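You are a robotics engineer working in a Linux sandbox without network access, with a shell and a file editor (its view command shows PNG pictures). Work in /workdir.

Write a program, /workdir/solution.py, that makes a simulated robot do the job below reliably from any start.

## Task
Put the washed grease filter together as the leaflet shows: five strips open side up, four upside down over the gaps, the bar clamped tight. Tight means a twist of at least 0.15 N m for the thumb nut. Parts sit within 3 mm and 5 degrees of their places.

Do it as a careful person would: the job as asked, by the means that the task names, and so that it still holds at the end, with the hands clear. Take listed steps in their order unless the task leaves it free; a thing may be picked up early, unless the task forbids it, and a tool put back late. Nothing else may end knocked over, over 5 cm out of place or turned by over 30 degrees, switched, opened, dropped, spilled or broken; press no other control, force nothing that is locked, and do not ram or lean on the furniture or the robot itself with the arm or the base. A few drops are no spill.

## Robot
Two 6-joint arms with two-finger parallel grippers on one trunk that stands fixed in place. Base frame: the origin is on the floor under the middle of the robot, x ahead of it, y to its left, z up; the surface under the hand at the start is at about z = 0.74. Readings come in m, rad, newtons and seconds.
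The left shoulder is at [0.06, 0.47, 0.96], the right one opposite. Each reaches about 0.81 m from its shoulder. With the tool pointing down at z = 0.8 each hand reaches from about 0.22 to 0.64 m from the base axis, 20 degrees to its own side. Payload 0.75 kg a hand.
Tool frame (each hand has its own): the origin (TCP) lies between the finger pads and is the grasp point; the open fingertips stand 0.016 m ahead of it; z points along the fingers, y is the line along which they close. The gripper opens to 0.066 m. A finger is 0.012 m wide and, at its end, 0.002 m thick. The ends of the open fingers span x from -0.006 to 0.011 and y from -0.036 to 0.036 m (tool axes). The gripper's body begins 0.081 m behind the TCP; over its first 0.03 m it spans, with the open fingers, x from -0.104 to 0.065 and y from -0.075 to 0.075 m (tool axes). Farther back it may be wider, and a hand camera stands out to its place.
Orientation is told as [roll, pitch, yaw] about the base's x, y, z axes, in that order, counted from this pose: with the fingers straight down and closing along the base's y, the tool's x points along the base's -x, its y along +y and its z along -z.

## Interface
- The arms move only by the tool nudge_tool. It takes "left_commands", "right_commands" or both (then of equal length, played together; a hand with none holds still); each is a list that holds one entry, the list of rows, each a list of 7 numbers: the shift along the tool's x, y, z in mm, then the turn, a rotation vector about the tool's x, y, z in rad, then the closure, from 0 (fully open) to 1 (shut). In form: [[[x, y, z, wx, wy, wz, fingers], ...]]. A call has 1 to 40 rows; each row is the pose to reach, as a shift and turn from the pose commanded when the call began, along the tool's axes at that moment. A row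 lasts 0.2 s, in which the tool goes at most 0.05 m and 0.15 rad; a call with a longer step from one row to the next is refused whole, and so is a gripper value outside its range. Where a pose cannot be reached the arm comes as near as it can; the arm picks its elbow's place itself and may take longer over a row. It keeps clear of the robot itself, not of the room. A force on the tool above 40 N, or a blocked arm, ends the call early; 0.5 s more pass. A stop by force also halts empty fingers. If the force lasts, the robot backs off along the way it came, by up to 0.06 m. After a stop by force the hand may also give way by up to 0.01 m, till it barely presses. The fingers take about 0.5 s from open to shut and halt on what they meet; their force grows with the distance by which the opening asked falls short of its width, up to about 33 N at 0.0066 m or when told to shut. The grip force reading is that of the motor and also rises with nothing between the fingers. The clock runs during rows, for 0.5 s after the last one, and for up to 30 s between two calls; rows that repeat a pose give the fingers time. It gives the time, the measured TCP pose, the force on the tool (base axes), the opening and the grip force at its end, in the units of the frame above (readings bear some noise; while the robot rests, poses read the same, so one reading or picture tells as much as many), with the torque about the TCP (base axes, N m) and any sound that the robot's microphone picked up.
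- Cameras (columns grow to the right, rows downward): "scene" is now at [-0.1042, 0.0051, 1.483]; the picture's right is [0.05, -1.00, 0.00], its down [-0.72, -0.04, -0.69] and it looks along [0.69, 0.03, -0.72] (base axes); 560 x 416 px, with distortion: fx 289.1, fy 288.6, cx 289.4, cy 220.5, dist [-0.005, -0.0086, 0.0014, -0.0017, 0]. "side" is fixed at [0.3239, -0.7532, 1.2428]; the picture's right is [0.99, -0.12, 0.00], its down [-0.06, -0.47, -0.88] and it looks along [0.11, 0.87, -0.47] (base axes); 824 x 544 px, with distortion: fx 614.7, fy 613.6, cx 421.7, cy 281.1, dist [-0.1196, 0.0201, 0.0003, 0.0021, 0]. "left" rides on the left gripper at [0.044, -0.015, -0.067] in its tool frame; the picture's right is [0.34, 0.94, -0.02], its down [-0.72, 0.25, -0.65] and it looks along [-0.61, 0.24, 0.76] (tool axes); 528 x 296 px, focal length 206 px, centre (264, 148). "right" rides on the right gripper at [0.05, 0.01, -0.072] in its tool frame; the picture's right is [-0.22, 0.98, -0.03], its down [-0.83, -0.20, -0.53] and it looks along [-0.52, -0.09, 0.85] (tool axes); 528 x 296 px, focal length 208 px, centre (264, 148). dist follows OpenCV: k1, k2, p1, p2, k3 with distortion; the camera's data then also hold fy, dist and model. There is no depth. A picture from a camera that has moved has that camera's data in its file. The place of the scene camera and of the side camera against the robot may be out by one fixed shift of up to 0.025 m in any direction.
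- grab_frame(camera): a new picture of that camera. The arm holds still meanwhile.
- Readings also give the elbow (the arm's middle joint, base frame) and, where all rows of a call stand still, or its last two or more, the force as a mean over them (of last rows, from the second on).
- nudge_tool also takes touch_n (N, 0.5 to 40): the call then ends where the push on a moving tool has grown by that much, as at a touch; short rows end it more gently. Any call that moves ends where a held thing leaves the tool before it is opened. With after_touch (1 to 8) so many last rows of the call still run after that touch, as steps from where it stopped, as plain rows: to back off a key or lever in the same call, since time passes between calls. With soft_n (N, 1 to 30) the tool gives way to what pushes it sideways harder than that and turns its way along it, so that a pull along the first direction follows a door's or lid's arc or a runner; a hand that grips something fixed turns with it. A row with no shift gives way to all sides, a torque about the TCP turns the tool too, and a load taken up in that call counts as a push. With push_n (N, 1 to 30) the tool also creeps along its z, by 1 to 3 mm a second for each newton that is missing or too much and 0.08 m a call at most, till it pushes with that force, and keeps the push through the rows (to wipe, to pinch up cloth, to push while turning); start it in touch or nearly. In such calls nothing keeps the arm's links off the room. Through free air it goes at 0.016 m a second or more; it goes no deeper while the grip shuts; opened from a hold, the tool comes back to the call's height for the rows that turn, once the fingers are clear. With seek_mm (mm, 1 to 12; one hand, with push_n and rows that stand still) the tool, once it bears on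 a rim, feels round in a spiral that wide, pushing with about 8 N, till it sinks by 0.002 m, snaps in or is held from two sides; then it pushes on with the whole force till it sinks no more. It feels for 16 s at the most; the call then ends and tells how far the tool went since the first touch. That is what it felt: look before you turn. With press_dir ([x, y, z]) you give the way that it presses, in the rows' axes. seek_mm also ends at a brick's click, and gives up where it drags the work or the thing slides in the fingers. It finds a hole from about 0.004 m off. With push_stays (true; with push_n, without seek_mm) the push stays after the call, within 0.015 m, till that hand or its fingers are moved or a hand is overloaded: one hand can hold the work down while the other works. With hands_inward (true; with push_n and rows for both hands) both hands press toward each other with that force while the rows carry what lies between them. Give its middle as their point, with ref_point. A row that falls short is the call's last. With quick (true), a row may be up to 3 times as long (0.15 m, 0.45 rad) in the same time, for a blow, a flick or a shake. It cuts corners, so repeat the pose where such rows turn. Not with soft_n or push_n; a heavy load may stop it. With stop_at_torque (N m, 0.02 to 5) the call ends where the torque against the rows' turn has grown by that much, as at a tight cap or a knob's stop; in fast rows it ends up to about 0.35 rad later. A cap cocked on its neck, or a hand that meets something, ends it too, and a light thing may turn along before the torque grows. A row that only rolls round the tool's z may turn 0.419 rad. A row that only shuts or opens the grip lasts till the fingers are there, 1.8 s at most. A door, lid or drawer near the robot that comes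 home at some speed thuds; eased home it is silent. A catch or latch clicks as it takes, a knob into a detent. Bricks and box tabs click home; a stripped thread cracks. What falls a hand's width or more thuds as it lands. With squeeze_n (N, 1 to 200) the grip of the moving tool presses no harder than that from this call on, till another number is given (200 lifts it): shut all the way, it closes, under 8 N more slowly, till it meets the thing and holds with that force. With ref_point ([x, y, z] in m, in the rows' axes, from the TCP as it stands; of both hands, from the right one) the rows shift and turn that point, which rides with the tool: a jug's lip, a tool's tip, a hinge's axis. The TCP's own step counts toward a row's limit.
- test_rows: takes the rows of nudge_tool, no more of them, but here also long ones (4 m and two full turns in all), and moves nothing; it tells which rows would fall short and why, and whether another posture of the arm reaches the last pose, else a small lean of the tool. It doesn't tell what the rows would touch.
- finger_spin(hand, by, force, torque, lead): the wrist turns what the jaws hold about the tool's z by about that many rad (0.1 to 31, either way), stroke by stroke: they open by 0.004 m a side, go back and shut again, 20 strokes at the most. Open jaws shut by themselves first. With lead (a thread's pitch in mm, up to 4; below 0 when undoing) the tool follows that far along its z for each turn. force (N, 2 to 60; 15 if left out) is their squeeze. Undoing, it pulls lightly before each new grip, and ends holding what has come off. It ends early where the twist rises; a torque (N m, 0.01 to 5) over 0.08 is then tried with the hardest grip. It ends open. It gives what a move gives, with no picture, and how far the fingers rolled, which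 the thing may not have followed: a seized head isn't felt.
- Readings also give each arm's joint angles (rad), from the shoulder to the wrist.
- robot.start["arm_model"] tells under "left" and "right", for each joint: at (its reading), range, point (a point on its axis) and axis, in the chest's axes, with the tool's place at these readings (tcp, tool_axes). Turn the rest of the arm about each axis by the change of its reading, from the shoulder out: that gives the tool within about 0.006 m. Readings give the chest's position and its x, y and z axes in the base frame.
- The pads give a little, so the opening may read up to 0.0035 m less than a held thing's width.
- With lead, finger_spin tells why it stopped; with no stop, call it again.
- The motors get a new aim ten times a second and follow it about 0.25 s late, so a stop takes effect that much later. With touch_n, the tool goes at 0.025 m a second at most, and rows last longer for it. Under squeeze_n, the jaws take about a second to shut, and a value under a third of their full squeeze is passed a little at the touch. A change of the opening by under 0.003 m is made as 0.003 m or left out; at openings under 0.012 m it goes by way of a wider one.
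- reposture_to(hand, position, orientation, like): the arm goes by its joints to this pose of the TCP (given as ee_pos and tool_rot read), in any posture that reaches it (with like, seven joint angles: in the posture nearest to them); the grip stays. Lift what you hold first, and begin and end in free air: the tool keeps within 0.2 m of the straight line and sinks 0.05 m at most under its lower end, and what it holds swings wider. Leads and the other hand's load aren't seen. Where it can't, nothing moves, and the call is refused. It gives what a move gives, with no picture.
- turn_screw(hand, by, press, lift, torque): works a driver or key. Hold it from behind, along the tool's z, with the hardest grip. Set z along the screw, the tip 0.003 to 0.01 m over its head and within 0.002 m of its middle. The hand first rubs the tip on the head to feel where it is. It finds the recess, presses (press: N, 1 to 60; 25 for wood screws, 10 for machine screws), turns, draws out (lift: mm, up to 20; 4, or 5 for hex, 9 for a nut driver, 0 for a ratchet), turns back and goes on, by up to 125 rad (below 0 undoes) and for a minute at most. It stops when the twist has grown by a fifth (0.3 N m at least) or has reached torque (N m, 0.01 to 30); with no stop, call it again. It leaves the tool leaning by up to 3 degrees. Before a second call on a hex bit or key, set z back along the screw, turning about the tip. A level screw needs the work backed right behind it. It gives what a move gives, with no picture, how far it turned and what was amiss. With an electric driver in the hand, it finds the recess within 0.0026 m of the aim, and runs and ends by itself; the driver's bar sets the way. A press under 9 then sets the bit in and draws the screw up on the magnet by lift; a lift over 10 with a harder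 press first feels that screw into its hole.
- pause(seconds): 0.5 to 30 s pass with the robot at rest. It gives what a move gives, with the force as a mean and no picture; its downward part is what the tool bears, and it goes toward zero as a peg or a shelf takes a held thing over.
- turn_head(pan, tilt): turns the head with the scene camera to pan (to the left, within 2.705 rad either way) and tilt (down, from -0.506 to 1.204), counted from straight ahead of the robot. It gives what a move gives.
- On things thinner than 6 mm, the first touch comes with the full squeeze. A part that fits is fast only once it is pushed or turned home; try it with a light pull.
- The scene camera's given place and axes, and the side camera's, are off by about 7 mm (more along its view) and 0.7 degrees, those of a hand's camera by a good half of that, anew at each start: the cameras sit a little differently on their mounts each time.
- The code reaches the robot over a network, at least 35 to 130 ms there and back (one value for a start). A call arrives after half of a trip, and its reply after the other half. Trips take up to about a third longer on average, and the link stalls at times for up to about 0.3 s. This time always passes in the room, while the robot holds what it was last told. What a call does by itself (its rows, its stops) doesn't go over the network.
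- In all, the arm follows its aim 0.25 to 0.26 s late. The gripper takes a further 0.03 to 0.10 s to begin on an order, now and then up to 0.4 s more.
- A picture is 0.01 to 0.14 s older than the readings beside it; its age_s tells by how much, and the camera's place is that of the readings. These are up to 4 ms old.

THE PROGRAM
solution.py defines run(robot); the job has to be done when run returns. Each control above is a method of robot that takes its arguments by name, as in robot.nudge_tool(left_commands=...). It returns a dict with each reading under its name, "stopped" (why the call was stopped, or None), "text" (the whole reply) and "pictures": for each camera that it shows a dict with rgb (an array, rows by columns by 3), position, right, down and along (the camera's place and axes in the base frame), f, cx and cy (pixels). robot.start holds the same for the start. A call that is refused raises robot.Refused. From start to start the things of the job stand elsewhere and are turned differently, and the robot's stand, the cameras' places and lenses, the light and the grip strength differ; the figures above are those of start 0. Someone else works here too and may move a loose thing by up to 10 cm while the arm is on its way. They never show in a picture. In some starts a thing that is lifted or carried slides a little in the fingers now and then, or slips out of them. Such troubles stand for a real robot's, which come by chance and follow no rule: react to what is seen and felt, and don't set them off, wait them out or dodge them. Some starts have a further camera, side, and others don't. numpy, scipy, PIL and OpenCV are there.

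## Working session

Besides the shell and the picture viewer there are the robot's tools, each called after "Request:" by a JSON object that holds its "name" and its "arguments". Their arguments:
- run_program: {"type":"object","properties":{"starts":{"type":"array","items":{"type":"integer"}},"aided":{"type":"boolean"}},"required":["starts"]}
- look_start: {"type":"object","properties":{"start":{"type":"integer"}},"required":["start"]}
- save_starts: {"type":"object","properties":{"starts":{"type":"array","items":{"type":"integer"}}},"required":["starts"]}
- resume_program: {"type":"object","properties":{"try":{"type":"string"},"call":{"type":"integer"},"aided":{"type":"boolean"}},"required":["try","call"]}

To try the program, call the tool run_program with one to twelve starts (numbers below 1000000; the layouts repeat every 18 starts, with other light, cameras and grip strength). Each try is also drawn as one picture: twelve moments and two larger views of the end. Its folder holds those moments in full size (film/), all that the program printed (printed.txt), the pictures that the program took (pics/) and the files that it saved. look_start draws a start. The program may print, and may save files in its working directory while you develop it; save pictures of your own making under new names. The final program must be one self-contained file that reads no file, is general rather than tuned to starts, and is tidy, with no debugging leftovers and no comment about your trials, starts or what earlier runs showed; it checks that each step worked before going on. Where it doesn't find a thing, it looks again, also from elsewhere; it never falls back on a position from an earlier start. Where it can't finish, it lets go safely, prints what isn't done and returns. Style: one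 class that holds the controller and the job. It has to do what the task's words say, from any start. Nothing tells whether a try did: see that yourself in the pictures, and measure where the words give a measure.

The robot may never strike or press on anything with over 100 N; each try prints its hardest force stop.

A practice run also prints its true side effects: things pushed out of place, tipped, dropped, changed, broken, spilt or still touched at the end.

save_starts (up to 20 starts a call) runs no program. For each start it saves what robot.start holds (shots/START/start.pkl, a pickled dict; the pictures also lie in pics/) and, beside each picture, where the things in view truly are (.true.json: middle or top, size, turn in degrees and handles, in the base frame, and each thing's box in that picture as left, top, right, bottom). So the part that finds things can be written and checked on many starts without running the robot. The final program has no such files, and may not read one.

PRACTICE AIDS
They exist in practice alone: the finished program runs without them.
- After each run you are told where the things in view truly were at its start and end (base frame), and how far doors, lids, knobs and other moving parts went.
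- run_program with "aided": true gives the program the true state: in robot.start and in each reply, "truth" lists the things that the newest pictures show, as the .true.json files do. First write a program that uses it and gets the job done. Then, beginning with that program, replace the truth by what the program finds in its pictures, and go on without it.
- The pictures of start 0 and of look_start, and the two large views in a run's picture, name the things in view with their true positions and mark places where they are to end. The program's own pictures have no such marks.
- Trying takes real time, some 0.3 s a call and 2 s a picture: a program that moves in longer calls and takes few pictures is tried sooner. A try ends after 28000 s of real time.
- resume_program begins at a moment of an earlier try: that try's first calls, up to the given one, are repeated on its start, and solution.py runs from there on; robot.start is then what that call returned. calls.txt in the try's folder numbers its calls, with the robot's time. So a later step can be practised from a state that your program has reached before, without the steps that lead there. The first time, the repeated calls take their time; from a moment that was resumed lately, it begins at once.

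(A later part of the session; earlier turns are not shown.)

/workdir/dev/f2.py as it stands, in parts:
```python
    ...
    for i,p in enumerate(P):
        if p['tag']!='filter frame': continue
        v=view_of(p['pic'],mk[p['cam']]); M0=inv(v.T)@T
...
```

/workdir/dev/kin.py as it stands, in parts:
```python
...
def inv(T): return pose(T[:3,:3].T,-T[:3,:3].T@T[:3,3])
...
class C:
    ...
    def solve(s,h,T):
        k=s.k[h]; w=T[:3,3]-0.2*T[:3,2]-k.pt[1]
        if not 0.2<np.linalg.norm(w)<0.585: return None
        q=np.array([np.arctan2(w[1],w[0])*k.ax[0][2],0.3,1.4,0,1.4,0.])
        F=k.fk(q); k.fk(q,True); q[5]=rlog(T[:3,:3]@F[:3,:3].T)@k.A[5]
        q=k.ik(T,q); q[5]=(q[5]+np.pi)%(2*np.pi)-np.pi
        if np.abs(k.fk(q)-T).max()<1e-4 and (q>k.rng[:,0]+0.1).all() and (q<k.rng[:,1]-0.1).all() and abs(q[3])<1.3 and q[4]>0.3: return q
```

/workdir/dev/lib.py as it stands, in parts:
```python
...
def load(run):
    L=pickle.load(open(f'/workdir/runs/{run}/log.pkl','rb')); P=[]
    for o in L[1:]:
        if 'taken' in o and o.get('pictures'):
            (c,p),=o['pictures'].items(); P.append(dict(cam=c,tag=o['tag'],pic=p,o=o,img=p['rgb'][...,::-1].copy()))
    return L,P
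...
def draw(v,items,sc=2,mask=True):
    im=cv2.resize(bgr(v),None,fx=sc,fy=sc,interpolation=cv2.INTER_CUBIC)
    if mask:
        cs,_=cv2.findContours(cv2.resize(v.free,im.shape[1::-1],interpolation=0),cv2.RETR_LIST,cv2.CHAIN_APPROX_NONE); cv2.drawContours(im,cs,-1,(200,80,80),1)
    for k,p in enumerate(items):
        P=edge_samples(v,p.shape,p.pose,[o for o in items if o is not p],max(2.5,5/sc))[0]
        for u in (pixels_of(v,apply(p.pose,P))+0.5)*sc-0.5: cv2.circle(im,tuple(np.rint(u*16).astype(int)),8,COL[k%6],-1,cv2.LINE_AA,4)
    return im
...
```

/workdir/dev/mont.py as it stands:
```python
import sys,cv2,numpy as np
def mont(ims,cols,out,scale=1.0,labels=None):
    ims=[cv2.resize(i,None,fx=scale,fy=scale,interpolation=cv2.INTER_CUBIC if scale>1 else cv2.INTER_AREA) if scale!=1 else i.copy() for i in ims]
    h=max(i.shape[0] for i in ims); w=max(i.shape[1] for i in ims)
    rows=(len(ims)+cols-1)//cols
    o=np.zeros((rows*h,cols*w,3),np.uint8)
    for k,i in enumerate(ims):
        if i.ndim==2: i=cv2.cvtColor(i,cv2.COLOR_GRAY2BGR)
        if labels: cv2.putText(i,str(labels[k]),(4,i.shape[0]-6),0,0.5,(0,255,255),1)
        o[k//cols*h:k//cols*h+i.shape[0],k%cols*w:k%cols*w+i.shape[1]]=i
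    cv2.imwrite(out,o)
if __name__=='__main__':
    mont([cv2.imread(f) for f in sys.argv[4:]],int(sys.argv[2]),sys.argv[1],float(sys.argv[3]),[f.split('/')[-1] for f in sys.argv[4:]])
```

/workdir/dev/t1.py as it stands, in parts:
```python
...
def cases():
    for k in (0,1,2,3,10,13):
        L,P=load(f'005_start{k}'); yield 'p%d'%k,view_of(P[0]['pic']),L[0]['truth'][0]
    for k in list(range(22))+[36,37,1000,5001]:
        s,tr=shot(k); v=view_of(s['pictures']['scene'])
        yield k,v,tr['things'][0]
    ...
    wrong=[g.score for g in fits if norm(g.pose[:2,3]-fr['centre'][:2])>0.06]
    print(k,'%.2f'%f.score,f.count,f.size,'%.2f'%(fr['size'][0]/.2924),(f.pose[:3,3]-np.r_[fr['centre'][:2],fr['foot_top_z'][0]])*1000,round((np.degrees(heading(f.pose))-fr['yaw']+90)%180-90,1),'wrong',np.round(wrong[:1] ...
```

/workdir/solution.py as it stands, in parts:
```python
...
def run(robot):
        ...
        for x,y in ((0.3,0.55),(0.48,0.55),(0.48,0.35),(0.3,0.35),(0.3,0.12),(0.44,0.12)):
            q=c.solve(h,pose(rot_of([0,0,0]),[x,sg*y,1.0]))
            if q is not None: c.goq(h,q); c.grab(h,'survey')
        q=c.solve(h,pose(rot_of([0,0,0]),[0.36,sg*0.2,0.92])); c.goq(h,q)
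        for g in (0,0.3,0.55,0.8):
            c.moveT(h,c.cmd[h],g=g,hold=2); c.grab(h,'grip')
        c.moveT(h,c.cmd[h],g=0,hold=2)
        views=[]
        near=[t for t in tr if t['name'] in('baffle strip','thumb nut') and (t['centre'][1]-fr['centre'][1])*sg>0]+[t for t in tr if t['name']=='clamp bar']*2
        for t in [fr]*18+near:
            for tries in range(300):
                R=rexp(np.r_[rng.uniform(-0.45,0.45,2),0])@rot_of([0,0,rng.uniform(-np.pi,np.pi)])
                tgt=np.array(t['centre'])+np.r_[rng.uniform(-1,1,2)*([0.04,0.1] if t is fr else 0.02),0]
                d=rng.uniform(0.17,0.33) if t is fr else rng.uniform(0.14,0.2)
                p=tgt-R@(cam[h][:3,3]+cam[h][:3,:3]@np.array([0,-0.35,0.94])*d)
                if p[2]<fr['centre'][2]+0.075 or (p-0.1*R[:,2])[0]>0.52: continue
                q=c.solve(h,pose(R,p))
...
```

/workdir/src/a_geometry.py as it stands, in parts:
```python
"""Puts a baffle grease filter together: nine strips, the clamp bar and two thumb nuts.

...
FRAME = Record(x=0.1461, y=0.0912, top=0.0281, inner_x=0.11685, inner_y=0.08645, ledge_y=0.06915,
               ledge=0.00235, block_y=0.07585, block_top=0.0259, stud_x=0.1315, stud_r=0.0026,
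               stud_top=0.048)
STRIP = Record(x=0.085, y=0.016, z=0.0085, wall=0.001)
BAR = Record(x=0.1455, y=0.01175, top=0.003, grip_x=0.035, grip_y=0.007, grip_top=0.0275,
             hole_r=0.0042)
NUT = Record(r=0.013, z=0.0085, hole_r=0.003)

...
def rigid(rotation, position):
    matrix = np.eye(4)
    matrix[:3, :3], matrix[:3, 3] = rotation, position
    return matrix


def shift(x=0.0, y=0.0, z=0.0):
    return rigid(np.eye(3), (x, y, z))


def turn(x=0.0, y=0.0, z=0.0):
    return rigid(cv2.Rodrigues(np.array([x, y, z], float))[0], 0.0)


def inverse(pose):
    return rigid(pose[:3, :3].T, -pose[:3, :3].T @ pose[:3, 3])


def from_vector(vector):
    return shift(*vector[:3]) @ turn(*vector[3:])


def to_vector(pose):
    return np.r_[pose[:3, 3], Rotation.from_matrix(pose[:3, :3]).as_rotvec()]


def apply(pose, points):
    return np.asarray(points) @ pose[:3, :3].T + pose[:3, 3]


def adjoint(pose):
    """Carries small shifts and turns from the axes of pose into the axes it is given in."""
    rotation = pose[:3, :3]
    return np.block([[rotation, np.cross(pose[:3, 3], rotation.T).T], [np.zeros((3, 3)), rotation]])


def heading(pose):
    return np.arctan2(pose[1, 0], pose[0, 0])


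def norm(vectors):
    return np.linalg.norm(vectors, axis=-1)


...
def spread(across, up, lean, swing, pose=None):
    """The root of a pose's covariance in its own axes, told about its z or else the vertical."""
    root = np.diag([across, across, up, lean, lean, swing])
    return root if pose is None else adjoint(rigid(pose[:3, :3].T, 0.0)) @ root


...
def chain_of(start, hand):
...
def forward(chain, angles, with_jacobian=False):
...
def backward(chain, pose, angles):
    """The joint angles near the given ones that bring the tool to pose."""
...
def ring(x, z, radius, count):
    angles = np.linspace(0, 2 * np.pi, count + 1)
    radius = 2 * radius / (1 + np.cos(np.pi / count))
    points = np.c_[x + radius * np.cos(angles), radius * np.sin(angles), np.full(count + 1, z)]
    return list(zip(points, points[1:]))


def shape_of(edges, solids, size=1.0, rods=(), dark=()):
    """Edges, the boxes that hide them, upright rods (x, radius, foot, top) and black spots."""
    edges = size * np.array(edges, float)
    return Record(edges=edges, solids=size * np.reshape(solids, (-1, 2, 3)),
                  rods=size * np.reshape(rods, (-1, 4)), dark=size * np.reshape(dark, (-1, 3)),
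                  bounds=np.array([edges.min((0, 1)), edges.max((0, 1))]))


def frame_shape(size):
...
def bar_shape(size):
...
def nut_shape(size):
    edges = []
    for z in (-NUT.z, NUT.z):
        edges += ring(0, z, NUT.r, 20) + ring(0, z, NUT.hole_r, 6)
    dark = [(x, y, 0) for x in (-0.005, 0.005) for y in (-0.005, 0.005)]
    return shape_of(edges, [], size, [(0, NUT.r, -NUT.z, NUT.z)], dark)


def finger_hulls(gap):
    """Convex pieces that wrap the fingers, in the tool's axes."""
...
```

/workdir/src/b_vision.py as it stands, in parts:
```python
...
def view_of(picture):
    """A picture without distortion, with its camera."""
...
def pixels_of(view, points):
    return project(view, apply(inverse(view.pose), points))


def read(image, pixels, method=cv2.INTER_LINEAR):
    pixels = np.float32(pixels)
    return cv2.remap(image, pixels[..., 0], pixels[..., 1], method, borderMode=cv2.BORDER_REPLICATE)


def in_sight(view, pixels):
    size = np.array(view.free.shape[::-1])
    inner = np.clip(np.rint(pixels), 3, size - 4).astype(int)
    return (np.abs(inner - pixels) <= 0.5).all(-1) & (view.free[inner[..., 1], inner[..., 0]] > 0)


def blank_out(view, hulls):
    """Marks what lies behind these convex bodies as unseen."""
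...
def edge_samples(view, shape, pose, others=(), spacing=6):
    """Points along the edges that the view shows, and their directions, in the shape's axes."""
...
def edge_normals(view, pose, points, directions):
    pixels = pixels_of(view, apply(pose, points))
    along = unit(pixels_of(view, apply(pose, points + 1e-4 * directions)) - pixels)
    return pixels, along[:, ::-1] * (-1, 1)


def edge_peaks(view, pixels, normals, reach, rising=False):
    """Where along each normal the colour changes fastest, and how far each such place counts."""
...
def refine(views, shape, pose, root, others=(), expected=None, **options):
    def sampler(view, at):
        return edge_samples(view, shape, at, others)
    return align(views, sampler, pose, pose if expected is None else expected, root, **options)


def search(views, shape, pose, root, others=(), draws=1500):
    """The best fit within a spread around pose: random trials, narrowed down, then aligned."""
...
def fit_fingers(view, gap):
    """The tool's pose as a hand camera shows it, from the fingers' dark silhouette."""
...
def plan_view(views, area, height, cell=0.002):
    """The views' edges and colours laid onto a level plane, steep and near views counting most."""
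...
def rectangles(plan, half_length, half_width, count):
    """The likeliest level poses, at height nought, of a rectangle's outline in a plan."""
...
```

```bash
cd /workdir && export OMP_NUM_THREADS=1 && python3 - <<'EOF'
import pickle
L=pickle.load(open('runs/005_start0/log.pkl','rb'))
print([k for k in L[0]]); print(L[3]['text']); print(L[-1]['text'])
for o in L:
    if 'taken' in o and o['tag']=='survey':
        print(o['text']); print({k:v for k,v in list(o['pictures'].values())[0].items() if k!='rgb'}); break
print(L[0]['arm_model']['left'])
EOF
cat > src/c_job.py <<'EOF'
class Setback(Exception):
    """A step did not work out; the job looks again and goes on from what it finds."""


class FilterAssembly:
    def __init__(self, robot):
        self.robot, self.reading = robot, robot.start
        self.arms = {}
        for hand in HANDS:
            read_pose = self.read_pose(hand)
            mount = inverse(read_pose) @ view_of(robot.start["pictures"][hand]).pose
            self.arms[hand] = Record(chain=chain_of(robot.start, hand), told_mount=mount, mount=mount,
                                     offsets=np.zeros(6), command=read_pose, closure=0.0,
                                     fingers=None, holds=None)
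        self.size, self.frame, self.level = 1.0, None, None
        self.parts = []

    # ------------------------------------------------------------ readings

    def read_pose(self, hand):
        rotation = Rotation.from_euler("xyz", self.reading[f"{hand}_tool_rot"]).as_matrix()
        return rigid(rotation, self.reading[f"{hand}_ee_pos"]) @ DOWN

    def angles(self, hand, pose=None):
        near = np.array(self.reading[f"{hand}_joint angles"])[JOINTS]
        return backward(self.arms[hand].chain, self.read_pose(hand) if pose is None else pose, near)

    def tool(self, hand):
        """Where the tool truly is."""
        arm = self.arms[hand]
        return forward(arm.chain, self.angles(hand) + arm.offsets)

    def gap(self, hand):
        return self.reading[f"{hand}_finger_gap"]

    def look(self, hand):
        """A new picture of a hand's camera, with the hands blanked out."""
        arm = self.arms[hand]
        view = view_of(self.robot.grab_frame(camera=hand)["pictures"][hand])
        view.hand, view.angles = hand, self.angles(hand, view.pose @ inverse(arm.told_mount))
        view.tool = forward(arm.chain, view.angles + arm.offsets)
        view.pose = view.tool @ arm.mount
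        blank_out(view, [apply(view.tool, hull) for hull in finger_hulls(self.gap(hand))])
        return view

    # ------------------------------------------------------------ calibration

    def calibrate_fingers(self, hand):
        arm, view = self.arms[hand], self.look(hand)
        view.pose, view.free[:] = arm.told_mount, 1
        fit = fit_fingers(view, self.gap(hand))
        if fit.score < 0.55:
            raise Setback(f"the {hand} camera doesn't show its fingers clearly")
        arm.mount = arm.fingers = inverse(fit.pose) @ arm.told_mount

    def spot_frame(self, view, level, sizes):
        """The best fit of the frame anywhere in one view, and its size."""
        plan = plan_view([view], ((0.15, 0.8), (-0.45, 0.55)), level + FRAME.top, 0.003)
        fits = [(search([view], frame_shape(size), shift(z=level) @ pose,
                        spread(0.01, 0.008, 0.01, 0.03), draws=500), size)
                for size in sizes for pose in rectangles(plan, size * FRAME.x, size * FRAME.y, 8)]
        return max(fits, key=lambda entry: entry[0].score * (entry[0].count > 90))

    def adjust(self, views, guess):
        """Fits joint offsets, camera mounts and the frame to its sightings; gives each view the
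        spread within which it should show the frame."""
        scales = np.r_[np.tile(np.r_[0.02, 0.02, 0.02, 0.05, 0.04, 0.05, [0.0005] * 3, [0.005] * 3], 2),
                       0.02, 0.02, 0.015, 0.02, 0.03]

        def assume(values):
            values = values * scales
            for arm, own in zip(self.arms.values(), values[:24].reshape(2, 12)):
                arm.offsets = own[:6]
                arm.mount = shift(*TIP) @ from_vector(own[6:]) @ shift(*-TIP) @ arm.fingers
            self.frame.pose = guess.pose @ shift(*values[24:27]) @ turn(z=values[27])
            self.size = guess.size + values[28]
            for view in views:
                arm = self.arms[view.hand]
                view.pose = forward(arm.chain, view.angles + arm.offsets) @ arm.mount
            poses = np.array([inverse(view.pose) @ self.frame.pose for view in views])
            poses[:, :3, 3] /= self.size
            return poses

        def misfits(values):
            rows = [values]
            for view, pose in zip(views, assume(values)):
                if view.sighting:
                    miss = view.sighting.weight @ to_vector(inverse(view.sighting.pose) @ pose)
                    view.misfit = norm(miss)
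                    rows.append(miss * np.sqrt(np.log1p(miss @ miss / 16) * 16 / (miss @ miss)))
            return np.concatenate(rows)

        result = least_squares(misfits, guess.values, ftol=1e-3, max_nfev=12)
        guess.values = result.x
        root = np.linalg.cholesky(np.linalg.inv(result.jac.T @ result.jac))
        varied = np.array([assume(result.x + 0.1 * column) for column in root.T])
        for k, (view, pose) in enumerate(zip(views, assume(result.x))):
            moves = 10 * np.array([to_vector(inverse(pose) @ other) for other in varied[:, k]]).T
            moves = np.c_[moves, 1.5 * self.play(view, self.frame.pose)]
            view.root = np.linalg.cholesky(moves @ moves.T)
        self.frame.shape = frame_shape(self.size)

    def play(self, view, pose):
        """How far what calibration leaves over may shift a pose seen in this view."""
        wrist = view.pose @ inverse(self.arms[view.hand].mount) @ shift(z=-WRIST)
        return adjoint(inverse(pose) @ wrist) @ spread(0.0004, 0.0004, 0.002, 0.003)

    def sight_frame(self, view, draws):
        fit = search([view], self.frame.shape, self.frame.pose, view.root, draws=draws)
        view.sighting, view.score = None, fit.score * (fit.count > 100)
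        if view.score > 0.6:
            play = self.play(view, fit.pose)
            covariance = np.linalg.inv(fit.information + np.eye(6)) + play @ play.T
            pose = inverse(view.pose) @ fit.pose
            pose[:3, 3] /= self.size
            view.sighting = Record(pose=pose, weight=np.linalg.inv(np.linalg.cholesky(covariance)))

    def calibrate(self, views):
        guess = Record(pose=self.frame.pose, size=self.size, values=np.zeros(29))
        for view in views:
            view.sighting = None
        for trusted, draws in ((1, 5000), (4, 2000), (None, 600), (None, 100)):
            self.adjust(views, guess)
            for view in views:
                self.sight_frame(view, draws)
            DEBUG(np.array([view.score for view in views]))
            for hand in HANDS if trusted else ():
                own = sorted((view for view in views if view.hand == hand), key=lambda v: -v.score)
                for view in own[trusted:]:
                    view.sighting = None
        self.adjust(views, guess)
        for hand in HANDS:
            if sum(view.hand == hand and view.misfit < 6 for view in views if view.sighting) < 6:
                raise Setback(f"the {hand} camera's sightings of the frame don't agree")
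        self.level = self.frame.pose[2, 3]
EOF
cat >> dev/lib.py <<'EOF'
DEBUG=print
class Fake:
    def __init__(s,L): s.start=L[0]
    def grab_frame(s,camera): return s.next
def replay(run):
    L,P=load(run); r=Fake(L); J=FilterAssembly(r)
    def look(p):
        J.reading=r.next=p['o']; return J.look(p['cam'])
    return L,P,J,r,look
EOF
cat > dev/t2.py <<'EOF'
from lib import *
for k in map(int,sys.argv[1:]):
    L,P,J,r,look=replay(f'005_start{k}'); fr=L[0]['truth'][0]; t0=time.time()
    r.next=L[0]
    for h in HANDS: J.calibrate_fingers(h)
    f,J.size=J.spot_frame(view_of(P[0]['pic']),0.75,(0.86,0.92,0.98,1.04))
    J.frame=Record(pose=shift(*f.pose[:3,3])@turn(z=heading(f.pose)))
    V=[];W=[]
    for h in HANDS:
        V+=[look(p) for p in P if p['cam']==h and p['tag']=='survey']+[look(p) for p in P if p['cam']==h and p['tag']=='filter frame'][::2]
    t1=time.time()
    J.calibrate(V)
    print(k,'t %.1f %.1f'%(t1-t0,time.time()-t1),'size %.4f %.4f'%(J.size,fr['size'][0]/.2924),(J.frame.pose[:3,3]-np.r_[fr['centre'][:2],fr['foot_top_z'][0]])*1000,round((np.degrees(heading(J.frame.pose))-fr['yaw']+90)%180-90,1))
    print(np.array([v.misfit if v.sighting else -1 for v in V]).round(1))
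    for h,a in J.arms.items(): print(h,a.offsets*1000,to_vector(a.mount@inverse(a.fingers))*1000)
    pickle.dump((J.arms,J.size,J.frame,J.level),open(f'/workdir/dev/cal{k}.pkl','wb'))
EOF
(python3 dev/t2.py 0 1 2 > v/o1.txt 2>&1 & python3 dev/t2.py 3 10 13 > v/o2.txt 2>&1; wait); cat v/o1.txt v/o2.txt
```

```text
['stopped', 'text', 't', 'left_ee_pos', 'left_tool_rot', 'left_contact_force', 'left_wrist_torque', 'left_finger_gap', 'left_grasp_force', 'left_joint angles', 'left_elbow', 'right_ee_pos', 'right_tool_rot', 'right_contact_force', 'right_wrist_torque', 'right_finger_gap', 'right_grasp_force', 'right_joint angles', 'right_elbow', 'chest position', 'chest axes', 'head pan, tilt', 'truth', 'arm_model', 'pictures', 'tag', 'cmd']
t: 11.4
left_ee_pos: [0.2196, 0.6769, 1.0415]
left_tool_rot: [-0.019, 0.028, 0.901]
left_contact_force: [-2.6, -4.8, -2.4]
left_wrist_torque: [-0.04, 0.03, 0.08]
left_finger_gap: 0.066
left_grasp_force: 0.0
left_joint angles: [-0.929, -0.302, 0.0, 1.95, 0.019, 1.522, -0.03]
left_elbow: [0.041, 0.4442, 1.2639]
right_ee_pos: [0.2305, -0.6113, 1.0462]
right_tool_rot: [0.018, 0.025, -0.784]
right_contact_force: [-3.9, 3.9, -2.8]
right_wrist_torque: [0.09, 0.06, -0.07]
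right_finger_gap: 0.066
right_grasp_force: 0.1
right_joint angles: [-0.71, -0.44, 0.0, 2.047, 0.019, 1.559, 0.073]
right_elbow: [0.0039, -0.4219, 1.2569]
right joints allow a turn about the tool's z of: [2.967, -2.967]
chest position: [-0.0001, -0.0, 0.9602]
chest axes: [[1.0, 0.0, 0.0], [0.0, 1.0, 0.0], [0.0, 0.0, 1.0]]
head pan, tilt: [0.051, 0.81]
t: 273.1
left_ee_pos: [0.2174, 0.675, 1.0421]
left_tool_rot: [-0.019, 0.024, 0.899]
left_contact_force: [-2.0, -5.0, -3.4]
left_wrist_torque: [0.08, 0.02, 0.11]
left_finger_gap: 0.0655
left_grasp_force: 0.1
left_joint angles: [-0.93, -0.312, 0.0, 1.957, 0.017, 1.524, -0.033]
left_elbow: [0.039, 0.4411, 1.2639]
right_ee_pos: [0.2192, -0.6755, 1.0426]
right_tool_rot: [0.016, 0.019, -0.902]
right_contact_force: [-2.4, 4.6, -3.3]
right_wrist_torque: [-0.11, 0.0, -0.08]
right_finger_gap: 0.0655
right_grasp_force: 0.1
right_joint angles: [-0.923, -0.311, 0.0, 1.955, 0.016, 1.518, -0.024]
right_elbow: [0.0391, -0.442, 1.264]
right joints allow a turn about the tool's z of: [2.967, -2.967]
chest position: [-0.0001, -0.0, 0.9602]
chest axes: [[1.0, 0.0, 0.0], [0.0, 1.0, 0.0], [0.0, 0.0, 1.0]]
head pan, tilt: [0.15, 0.899]
taken
{'position': array([0.2563, 0.5361, 1.0654]), 'right': array([-0.3528,  0.9357, -0.005 ]), 'down': array([0.7063, 0.2697, 0.6545]), 'along': array([ 0.6137,  0.2273, -0.756 ]), 'f': 205.6, 'cx': 264.0, 'cy': 148.0, 'age_s': 0.039}
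{'at': [0.90426, 0.28344, 0.0, 1.34024, 0.00052, 1.54147, 0.89815], 'range': [[-3.05433, 3.05433], [-1.81514, 1.22173], [0.0, 0.0], [0.03491, 3.10669], [-3.05433, 3.05433], [-1.8326, 2.19911], [-3.05433, 3.05433]], 'point': [[0.06, 0.47, -0.0481], [0.06, 0.47, 0.0], [0.06, 0.47, 0.0], [0.1472, 0.3591, 0.2714], [0.2707, 0.2022, 0.2608], [0.3324, 0.1237, 0.2556], [0.3309, 0.1256, 0.1508]], 'axis': [[0.0, 0.0, -1.0], [0.786, 0.6183, 0.0], [0.0, 0.0, 0.0], [0.786, 0.6183, 0.0], [-0.6174, 0.7849, 0.0527], [0.7859, 0.6183, -0.0006], [0.0149, -0.018, 0.9997]], 'slides': [False, False, False, False, False, False, False], 'tcp': [0.3295, 0.1273, 0.0559], 'tool_axes': [[-0.9999, 0.0051, 0.0142], [0.0054, 0.9998, 0.018], [-0.0141, 0.018, -0.9997]]}
[0.   0.   0.36 0.   0.75 0.72 0.76 0.76 0.76 0.76 0.75 0.73 0.76 0.76 0.75 0.   0.   0.   0.   0.74 0.74 0.73 0.75 0.7  0.73 0.72 0.72 0.72 0.73 0.75]
[0.   0.   0.   0.   0.75 0.71 0.75 0.76 0.76 0.76 0.75 0.73 0.76 0.76 0.76 0.   0.   0.   0.   0.74 0.73 0.73 0.75 0.69 0.73 0.72 0.72 0.72 0.72 0.75]
[0.   0.   0.   0.   0.75 0.72 0.75 0.76 0.76 0.76 0.75 0.72 0.76 0.76 0.75 0.   0.   0.   0.   0.74 0.73 0.73 0.75 0.69 0.73 0.72 0.72 0.71 0.72 0.75]
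[0.   0.   0.   0.   0.75 0.71 0.75 0.76 0.76 0.76 0.75 0.72 0.75 0.76 0.75 0.   0.   0.   0.   0.74 0.73 0.73 0.75 0.69 0.73 0.72 0.72 0.72 0.72 0.75]
0 t 2.7 8.4 size 0.8997 0.8995 [ 1.61  0.36 -1.19] -0.1
[-1.  -1.  -1.  -1.   0.4  0.4  0.5  0.2  0.4  0.8  0.7  0.7  0.4  0.5  0.2 -1.  -1.  -1.  -1.   0.5  0.8  0.3  0.6  0.6  0.7  0.7  0.5  0.7  1.1  0.6]
left [  3.27   4.85  -2.11 -10.55  -7.03  26.57] [-0.22 -0.17  0.1  -1.38 -0.12 -0.21]
right [ 30.83   8.23  -5.27 -79.19 -13.72  38.9 ] [-0.36  0.23 -0.25  0.48 -1.35  0.31]
[0.   0.   0.72 0.   0.72 0.7  0.74 0.75 0.73 0.74 0.72 0.71 0.69 0.72 0.73 0.   0.   0.   0.   0.72 0.7  0.69 0.69 0.72 0.69 0.68 0.7  0.7  0.69 0.7 ]
[0.   0.   0.72 0.   0.71 0.7  0.74 0.75 0.73 0.74 0.72 0.71 0.69 0.72 0.73 0.   0.   0.   0.   0.72 0.69 0.69 0.69 0.72 0.69 0.68 0.7  0.7  0.69 0.7 ]
[0.   0.   0.72 0.   0.71 0.69 0.74 0.75 0.73 0.74 0.72 0.71 0.69 0.72 0.73 0.   0.   0.   0.   0.72 0.7  0.69 0.69 0.72 0.69 0.68 0.7  0.7  0.69 0.7 ]
[0.   0.   0.73 0.   0.71 0.69 0.74 0.75 0.73 0.74 0.72 0.71 0.69 0.72 0.73 0.   0.   0.   0.   0.72 0.7  0.69 0.68 0.72 0.69 0.68 0.7  0.69 0.69 0.7 ]
1 t 2.7 8.3 size 0.9558 0.9576 [ 2.24  3.19 -0.64] 0.2
[-1.  -1.   2.3 -1.   0.9  0.5  0.6  0.5  0.7  1.6  1.4  1.1  1.1  0.7  0.9 -1.  -1.  -1.  -1.   0.2  0.4  0.3  0.4  0.8  0.9  0.8  0.4  0.8  0.3  0.4]
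left [-23.76  -0.46   4.59  36.45   6.45  -2.66] [-0.23  0.05 -0.07 -1.47 -2.8   0.  ]
right [ -9.79  -5.57   7.28  42.72 -30.08 -26.61] [ 0.05 -0.07 -0.15  2.79 -1.36 -0.23]
[0.71 0.   0.74 0.74 0.72 0.74 0.75 0.75 0.73 0.75 0.73 0.73 0.73 0.73 0.73 0.   0.   0.   0.   0.74 0.72 0.75 0.73 0.7  0.71 0.72 0.7  0.74 0.7  0.7 ]
[0.71 0.   0.74 0.72 0.73 0.74 0.75 0.75 0.73 0.75 0.72 0.73 0.73 0.73 0.73 0.   0.   0.   0.   0.74 0.72 0.75 0.73 0.7  0.71 0.72 0.7  0.74 0.7  0.71]
[0.71 0.   0.74 0.73 0.73 0.74 0.75 0.75 0.73 0.75 0.73 0.73 0.73 0.73 0.73 0.   0.   0.   0.   0.74 0.72 0.75 0.73 0.7  0.71 0.72 0.7  0.74 0.7  0.7 ]
[0.71 0.   0.74 0.73 0.73 0.74 0.75 0.75 0.73 0.75 0.73 0.73 0.73 0.73 0.73 0.   0.   0.   0.   0.74 0.72 0.75 0.73 0.7  0.71 0.72 0.7  0.74 0.7  0.7 ]
2 t 2.5 8.7 size 0.9882 0.9918 [-0.54  2.17 -0.24] -0.2
[ 0.9 -1.   0.5  0.8  0.7  0.4  0.6  0.4  0.5  0.3  0.7  0.3  0.8  0.6  0.8 -1.  -1.  -1.  -1.   1.3  1.2  0.9  0.9  1.1  0.4  0.8  1.2  1.1  0.8  0.9]
left [-26.03   0.76   0.73  49.97  16.43  48.85] [ 0.09  0.1  -0.1   2.13  0.44 -0.51]
right [-41.11  -2.01   2.21 110.55  11.54 -92.  ] [ 0.06  0.08 -0.2   0.32 -2.31 -0.94]
[0.   0.   0.   0.   0.74 0.76 0.77 0.76 0.75 0.74 0.76 0.76 0.75 0.75 0.76 0.   0.   0.74 0.   0.72 0.74 0.75 0.73 0.76 0.74 0.75 0.75 0.75 0.72 0.73]
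[0.   0.   0.   0.   0.74 0.76 0.77 0.76 0.75 0.74 0.75 0.75 0.75 0.74 0.76 0.   0.   0.74 0.   0.71 0.74 0.74 0.73 0.77 0.75 0.75 0.75 0.75 0.72 0.73]
[0.   0.   0.   0.   0.74 0.76 0.77 0.76 0.75 0.74 0.75 0.75 0.75 0.74 0.76 0.   0.   0.74 0.   0.71 0.74 0.74 0.72 0.77 0.74 0.75 0.74 0.74 0.72 0.73]
[0.   0.   0.   0.   0.74 0.76 0.77 0.76 0.75 0.74 0.75 0.75 0.75 0.74 0.76 0.   0.   0.74 0.   0.71 0.74 0.74 0.72 0.77 0.74 0.75 0.74 0.74 0.72 0.73]
3 t 2.5 8.3 size 0.8848 0.8858 [5.29 2.4  1.56] 0.4
[-1.  -1.  -1.  -1.   0.3  0.4  0.5  0.4  0.6  0.3  0.7  0.7  0.1  0.3  0.8 -1.  -1.   1.4 -1.   0.3  0.7  0.5  0.6  0.3  0.8  0.5  0.6  0.9  0.7  0.8]
left [ 15.14   2.81  -1.27 -54.75 -25.7   27.75] [ 0.31  0.   -0.05  0.91 -0.   -0.27]
right [ -9.26  -5.88  -0.89  38.67 -22.34   1.91] [-0.14  0.03  0.15 -0.46 -0.38  0.01]
[0.   0.   0.75 0.74 0.72 0.68 0.72 0.73 0.74 0.73 0.75 0.7  0.73 0.72 0.72 0.   0.   0.   0.   0.   0.   0.77 0.73 0.71 0.72 0.74 0.71 0.7  0.71 0.73]
[0.   0.   0.75 0.74 0.72 0.68 0.72 0.73 0.74 0.74 0.75 0.7  0.73 0.72 0.72 0.   0.   0.   0.   0.   0.   0.77 0.73 0.7  0.72 0.73 0.71 0.7  0.71 0.73]
[0.   0.   0.75 0.74 0.72 0.68 0.72 0.73 0.74 0.73 0.75 0.7  0.73 0.72 0.72 0.   0.   0.   0.   0.   0.   0.77 0.73 0.7  0.71 0.74 0.71 0.7  0.71 0.73]
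[0.   0.   0.75 0.74 0.71 0.67 0.72 0.73 0.74 0.74 0.75 0.7  0.73 0.72 0.72 0.   0.   0.   0.   0.   0.   0.77 0.73 0.7  0.71 0.73 0.71 0.7  0.71 0.73]
10 t 2.6 8.3 size 0.9747 0.9747 [6.2  0.29 0.46] -0.3
[-1.  -1.   0.6  0.2  0.4  0.4  0.7  0.6  0.6  0.4  0.5  0.3  0.4  0.5  0.6 -1.  -1.  -1.  -1.  -1.  -1.   0.3  0.6  0.4  0.6  0.4  0.4  0.2  0.6  0.7]
left [  9.26   2.96  -4.93 -23.23 -27.9  -58.67] [-0.16 -0.06  0.03  1.9   0.65  0.61]
right [ -7.08   4.87 -10.48  17.96 -16.79 -11.63] [-0.16  0.12  0.04  0.66  1.53 -0.16]
[0.   0.   0.75 0.   0.73 0.74 0.75 0.74 0.77 0.76 0.73 0.74 0.76 0.74 0.73 0.   0.   0.77 0.   0.76 0.77 0.78 0.76 0.76 0.76 0.77 0.76 0.77 0.77 0.77]
[0.   0.   0.75 0.   0.73 0.74 0.75 0.74 0.78 0.75 0.73 0.74 0.76 0.74 0.73 0.   0.   0.78 0.   0.76 0.77 0.78 0.76 0.76 0.76 0.76 0.77 0.77 0.77 0.77]
[0.   0.   0.75 0.   0.73 0.74 0.75 0.74 0.78 0.76 0.73 0.74 0.76 0.74 0.73 0.   0.   0.77 0.   0.76 0.76 0.78 0.76 0.76 0.76 0.77 0.76 0.77 0.77 0.77]
[0.   0.   0.75 0.   0.73 0.73 0.75 0.74 0.78 0.76 0.73 0.74 0.76 0.74 0.73 0.   0.   0.77 0.   0.76 0.77 0.78 0.76 0.76 0.76 0.77 0.76 0.77 0.77 0.77]
13 t 2.6 8.2 size 0.9578 0.9576 [ 0.05 -0.3   0.49] 0.5
[-1.  -1.   0.5 -1.   0.5  0.2  0.4  0.3  0.7  0.3  0.7  0.5  0.2  0.4  0.4 -1.  -1.   1.  -1.   0.4  0.5  0.4  0.5  0.6  0.4  0.4  0.5  0.5  0.7  0.5]
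left [-8.96  1.64 -5.57 18.39 15.69 -8.37] [ 0.27  0.11  0.05 -1.1  -0.82  0.04]
right [  5.12   2.6   -2.23 -17.39  -0.55 -24.68] [-0.15  0.16 -0.09 -0.77 -2.56 -0.3 ]
```

```bash
cd /workdir && export OMP_NUM_THREADS=1 && cat >> dev/lib.py <<'EOF'
def calibrated(k):
    L,P,J,r,look=replay(f'005_start{k}'); J.arms,J.size,J.frame,J.level=pickle.load(open(f'/workdir/dev/cal{k}.pkl','rb'))
    return L,P,J,r,look
def tpose(t):
    T=shift(*t['centre'])@turn(z=np.radians(t['yaw']))
    if t['name']=='baffle strip': return T@turn(z=np.pi/2)@turn(x=np.pi*(t['tilt']>90))
    if t['name'] in('clamp bar','filter frame'): T[2,3]=t['foot_top_z'][0]
    return T
def crop(v,items,c,w,h,sc):
    im=draw(v,items,sc,False); u=np.int32(pixels_of(v,np.array(c))*sc); im=cv2.copyMakeBorder(im,h,h,w,w,0)
    return im[max(0,u[1]+h//2):u[1]+h+h//2,max(0,u[0]+w//2):u[0]+w+w//2]
EOF
cat > dev/t3.py <<'EOF'
from lib import *
D={'baffle strip':[], 'clamp bar':[], 'thumb nut':[]}
mk={'baffle strip':strip_shape,'clamp bar':bar_shape,'thumb nut':nut_shape}
for k in (0,1,2,3,10,13):
    L,P,J,r,look=calibrated(k); V=[look(p) for p in P if p['cam'] in HANDS and p['tag']!='grip']
    for t in L[0]['truth']:
        if t['name'] in D and t['tilt'] in (0,180) and abs(t['foot_top_z'][0]-L[0]['truth'][0]['foot_top_z'][0])<0.002:
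            T=tpose(t); T[2,3]+=J.level-t['foot_top_z'][0]; sh=mk[t['name']](J.size)
            vs=sorted(V,key=lambda v:-len(edge_samples(v,sh,T,[J.frame],3)[0]))[:5]
            f=search(vs,sh,T,spread(0.005,0.0005,0.002,0.01),[J.frame])
            D[t['name']].append((k,J.size,J.level,f.pose,f.score,[Record(**{**vars(v),'field':None,'lab':np.float16(v.lab)}) for v in vs]))
pickle.dump(D,open('/tmp/D.pkl','wb'))
for n in D: print(n,np.array([d[4] for d in D[n]]))
def f32(v): v.lab=np.float32(v.lab); return v
mont([crop(f32(v),[Record(shape=bar_shape(d[1]),pose=d[3])],d[3][:3,3],760,420,3) for d in D['clamp bar'] for v in d[5][:1]],2,'v/a.png')
mont([crop(f32(v),[Record(shape=nut_shape(d[1]),pose=d[3])],d[3][:3,3],280,280,5) for d in D['thumb nut'][:8] for v in d[5][:2]][:15],5,'v/b.png')
EOF
python3 dev/t3.py
```

```text
baffle strip [0.74 0.73 0.7  0.71 0.68 0.74 0.73 0.62 0.67 0.65 0.66 0.62 0.64 0.7  0.63 0.64 0.69 0.68 0.68 0.68 0.66 0.71 0.63 0.64 0.59 0.62 0.69 0.7  0.71 0.73 0.68 0.66 0.68 0.68 0.71 0.69 0.69 0.63 0.63
 0.73 0.66 0.63 0.7  0.69 0.74 0.7  0.69 0.7  0.66 0.69 0.69]
clamp bar [0.64 0.7  0.62 0.69 0.65 0.69]
thumb nut [0.67 0.61 0.51 0.58 0.55 0.61 0.6  0.62 0.63]
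```

View /workdir/v/a.png

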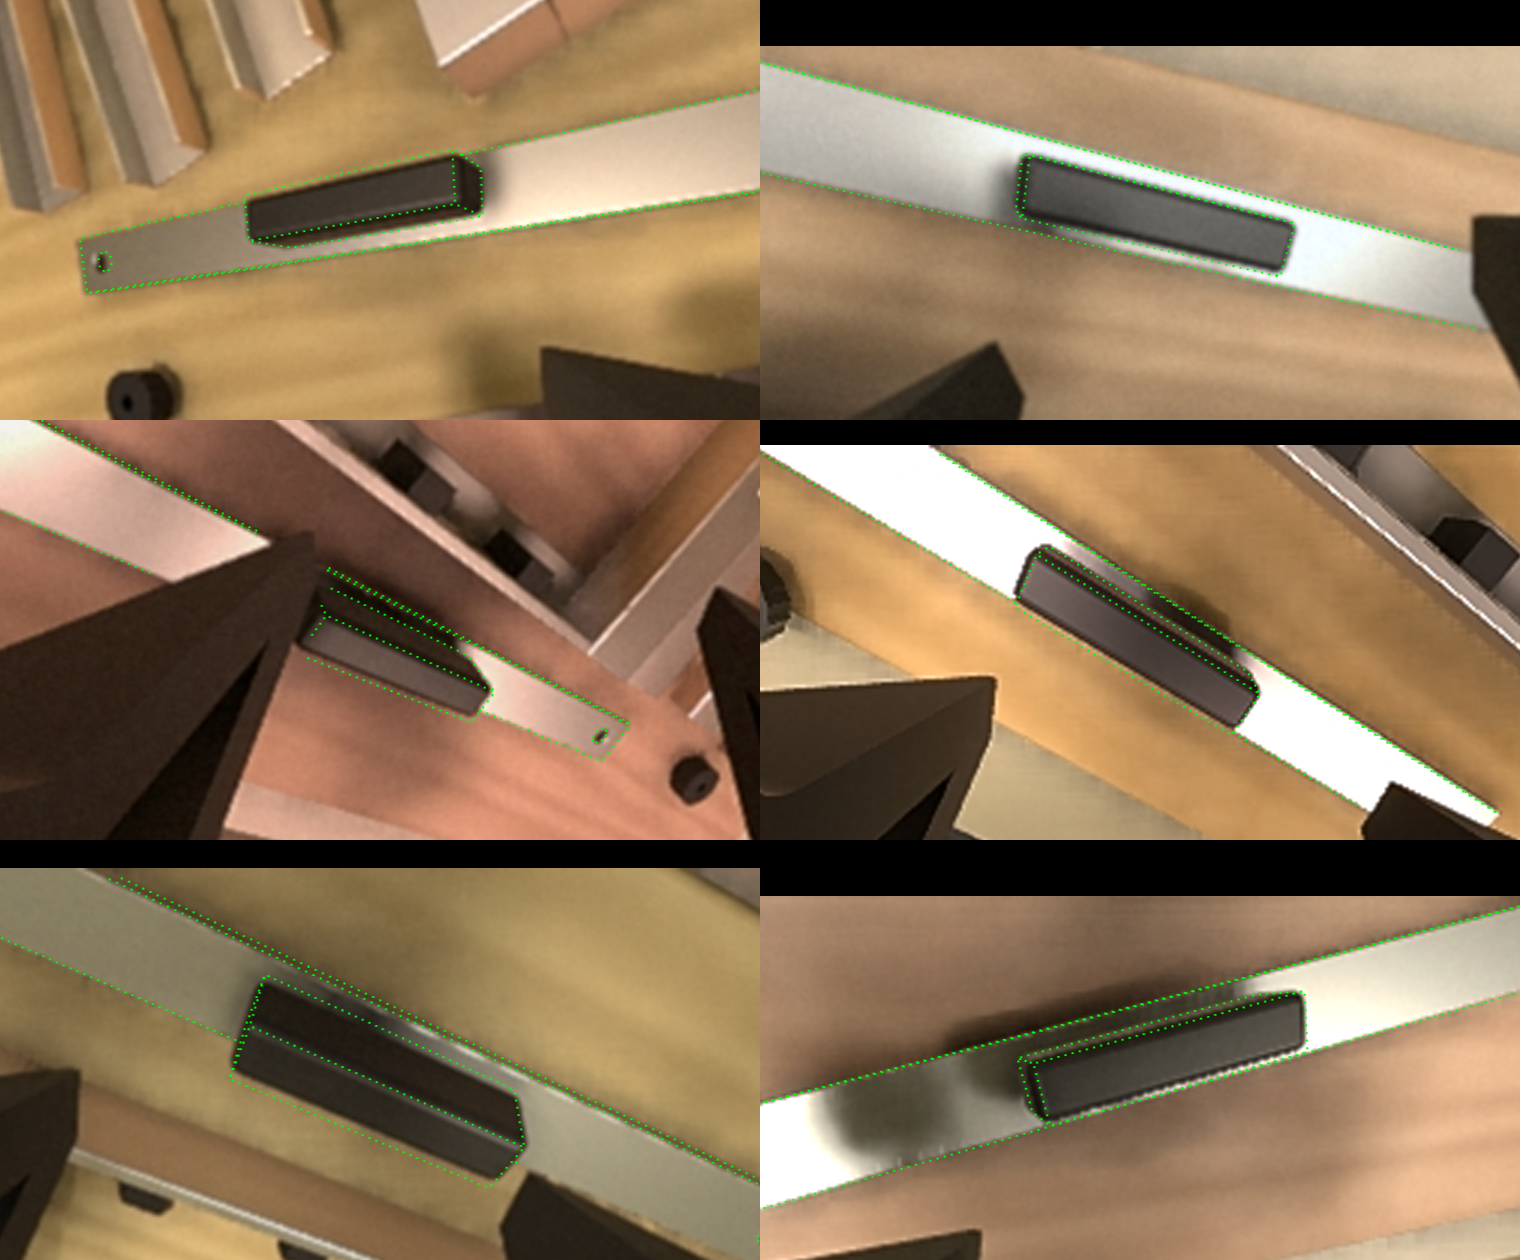

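View /workdir/v/b.png

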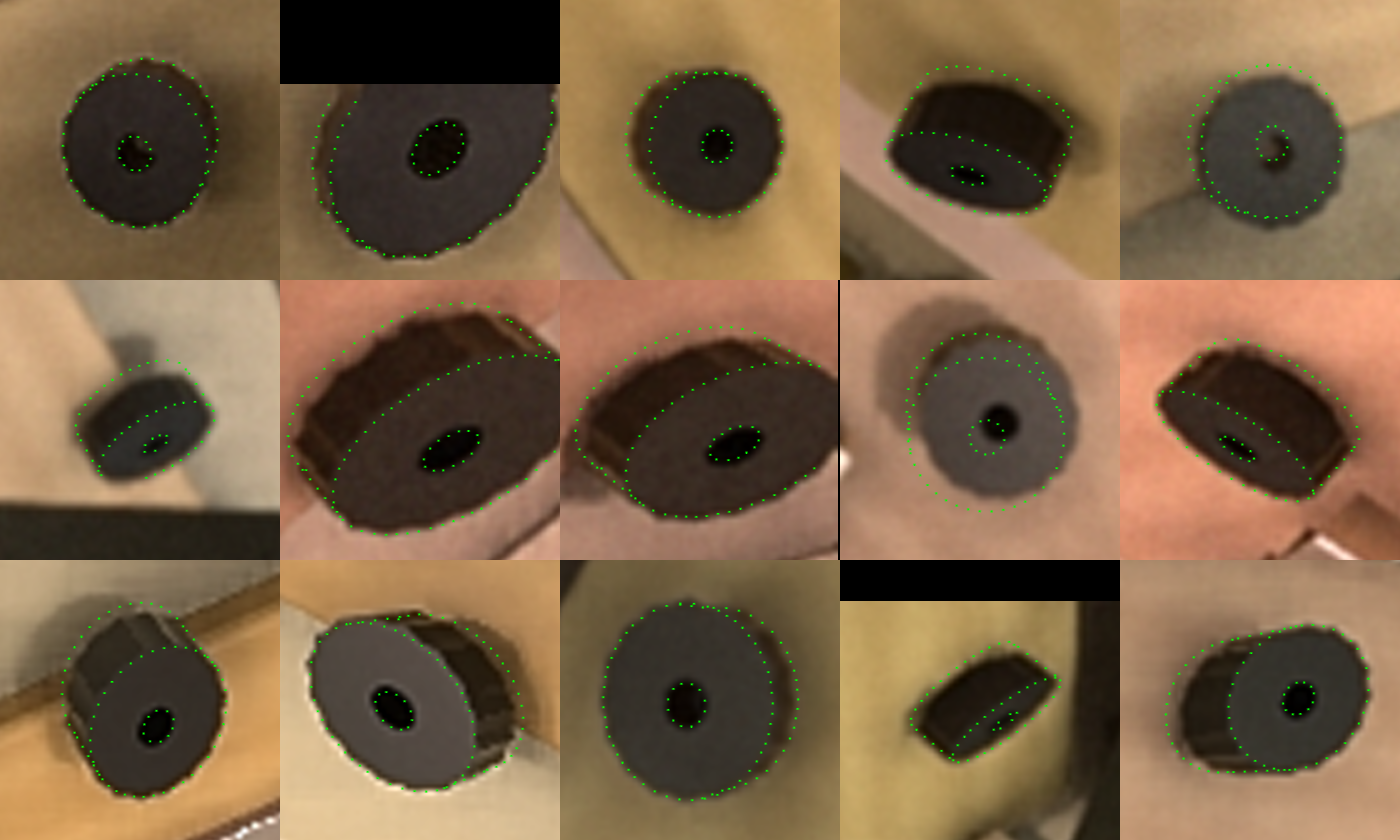

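```bash
cd /workdir && export OMP_NUM_THREADS=1 && python3 - <<'EOF'
s=open('src/a_geometry.py').read()
s=s.replace("NUT = Record(r=0.013, z=0.0085, hole_r=0.003)","NUT = Record(r=0.013, hub=0.004, top=0.017, hole_r=0.003)")
s=s.replace("""    edges = []
    for z in (-NUT.z, NUT.z):
        edges += ring(0, z, NUT.r, 20) + ring(0, z, NUT.hole_r, 6)
    dark = [(x, y, 0) for x in (-0.005, 0.005) for y in (-0.005, 0.005)]
    return shape_of(edges, [], size, [(0, NUT.r, -NUT.z, NUT.z)], dark)
""","""    \"\"\"A knurled disc that stands on a narrow hub.\"\"\"
    edges = ring(0, NUT.hub, NUT.r, 20) + ring(0, NUT.top, NUT.r, 20) + ring(0, NUT.top, NUT.hole_r, 8)
    dark = [(x, y, 0.011) for x in (-0.005, 0.005) for y in (-0.005, 0.005)]
    return shape_of(edges, [], size, [(0, NUT.r, NUT.hub, NUT.top)], dark)
""")
open('src/a_geometry.py','w').write(s)
EOF
sed -i "s/in('clamp bar','filter frame')/in('clamp bar','filter frame','thumb nut')/" dev/lib.py
cat >> dev/lib.py <<'EOF'
def ba(G,make,free,items,root,its=10):
    """items: Record(v,size,pose,expected,others)"""
    for it in range(its):
        w=1.5 if it<3 else 0.8
        Hs=np.eye(len(free))*1e4; bs=np.zeros(len(free)); sc=[]
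        sh0=make(1.0); shs=[]
        for k in free:
            setattr(G,k,getattr(G,k)+1e-5); shs.append((make(1.0).edges-sh0.edges)/1e-5); setattr(G,k,getattr(G,k)-1e-5)
        for e in items:
            sh=make(e.size); f=refine([e.v],sh,e.pose,root,e.others,expected=e.expected,widths=(w,)); e.pose=f.pose
            if f.count<8: continue
            sc.append(f.score)
            P,D=edge_samples(e.v,sh,e.pose,e.others,3); u,n=edge_normals(e.v,e.pose,P,D); off,st=edge_peaks(e.v,u,n,np.ceil(2.5*w+1))
            vo=st*np.exp(-.5*(off/w)**2); t=vo.sum(1); y=(vo*off).sum(1)/(t+1e-9); W=t/(t+.25)
            C=inverse(e.v.pose)@e.pose; S=apply(C,P); sl=n*e.v.focal/S[:,2:]; sl=np.c_[sl,-(sl*S[:,:2]).sum(1)/S[:,2]]@C[:3,:3]; Jc=np.c_[sl,np.cross(P,sl)]
            A=sh.edges[:,0]; B=sh.edges[:,1]-A; tt=(((P[:,None]-A)*B).sum(2)/(B*B).sum(1)).clip(0,1); d=norm(A+tt[...,None]*B-P[:,None]); i=d.argmin(1); tt=tt[np.arange(len(P)),i][:,None]; W=W*(d.min(1)<1e-6)
            Gm=np.array([((s[i,0]*(1-tt)+s[i,1]*tt)*e.size*sl).sum(1) for s in shs]).T
            Ai=np.linalg.inv((Jc.T*W)@Jc+np.linalg.inv(root@root.T)); Bm=(Gm.T*W)@Jc
            Hs+=(Gm.T*W)@Gm-Bm@Ai@Bm.T; bs+=(Gm.T*W)@y-Bm@Ai@((Jc.T*W)@y)
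        for k,x in zip(free,np.linalg.solve(Hs,bs)): setattr(G,k,getattr(G,k)+1.5*x)
        if it in(0,its//2,its-1): print(round(np.mean(sc),3),' '.join(f'{k}={getattr(G,k)*1000:.2f}' for k in free))
EOF
python3 dev/t3.py >/dev/null; cat > dev/t4.py <<'EOF'
from lib import *
D=pickle.load(open('/tmp/D.pkl','rb'))
def items(n,sel=lambda d:True):
    out=[]
    for d in filter(sel,D[n]):
        for v in d[5][:5 if n!='baffle strip' else 2]:
            v.lab=np.float32(v.lab); out.append(Record(v=v,size=d[1],pose=d[3],expected=d[3],others=[]))
    return out
r=spread(0.002,0.002,0.003,0.005)
B=items('clamp bar'); ba(BAR,bar_shape,['x','y','top','grip_x','grip_y','grip_top','hole_r'],B,spread(0.002,0.0003,0.002,0.005),16)
ba(NUT,nut_shape,['r','hub','hole_r'],items('thumb nut'),spread(0.002,0.0003,0.003,0.005),20)
ba(STRIP,strip_shape,['x','y','z','wall'],items('baffle strip',lambda d:d[3][2,2]>0),spread(0.002,0.0003,0.003,0.005))
ba(STRIP,strip_shape,['x','y','z'],items('baffle strip',lambda d:d[3][2,2]<0),spread(0.002,0.0003,0.003,0.005))
c=[]
for e in B:
    for s in (-1,1):
        p=apply(e.pose,[s*FRAME.stud_x*e.size,0,0.002])
        if in_sight(e.v,pixels_of(e.v,p)): c.append((apply(inverse(e.v.pose),p)[2],e,p))
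c.sort(key=lambda x:x[0])
mont([crop(e.v,[Record(shape=bar_shape(e.size),pose=e.pose)]*m,p,240,240,7) for m in (0,1) for _,e,p in c[:6]],6,'v/a.png')
EOF
python3 dev/t4.py
```

```text
0.793 x=145.63 y=11.44 top=2.41 grip_x=35.85 grip_y=6.43 grip_top=24.87 hole_r=3.89
0.76 x=146.91 y=11.66 top=0.78 grip_x=36.63 grip_y=6.66 grip_top=22.71 hole_r=3.28
0.761 x=147.21 y=11.68 top=0.62 grip_x=36.67 grip_y=6.68 grip_top=22.54 hole_r=2.94
0.781 r=13.37 hub=4.66 hole_r=3.38
0.759 r=13.26 hub=4.62 hole_r=3.30
0.759 r=13.26 hub=4.62 hole_r=3.30
0.791 x=85.82 y=15.36 z=8.27 wall=0.03
0.734 x=85.61 y=15.12 z=7.97 wall=-0.21
0.765 x=85.54 y=14.98 z=7.75 wall=-0.07
0.797 x=85.30 y=15.15 z=8.46
0.773 x=85.44 y=15.18 z=8.15
0.773 x=85.44 y=15.18 z=8.15
```

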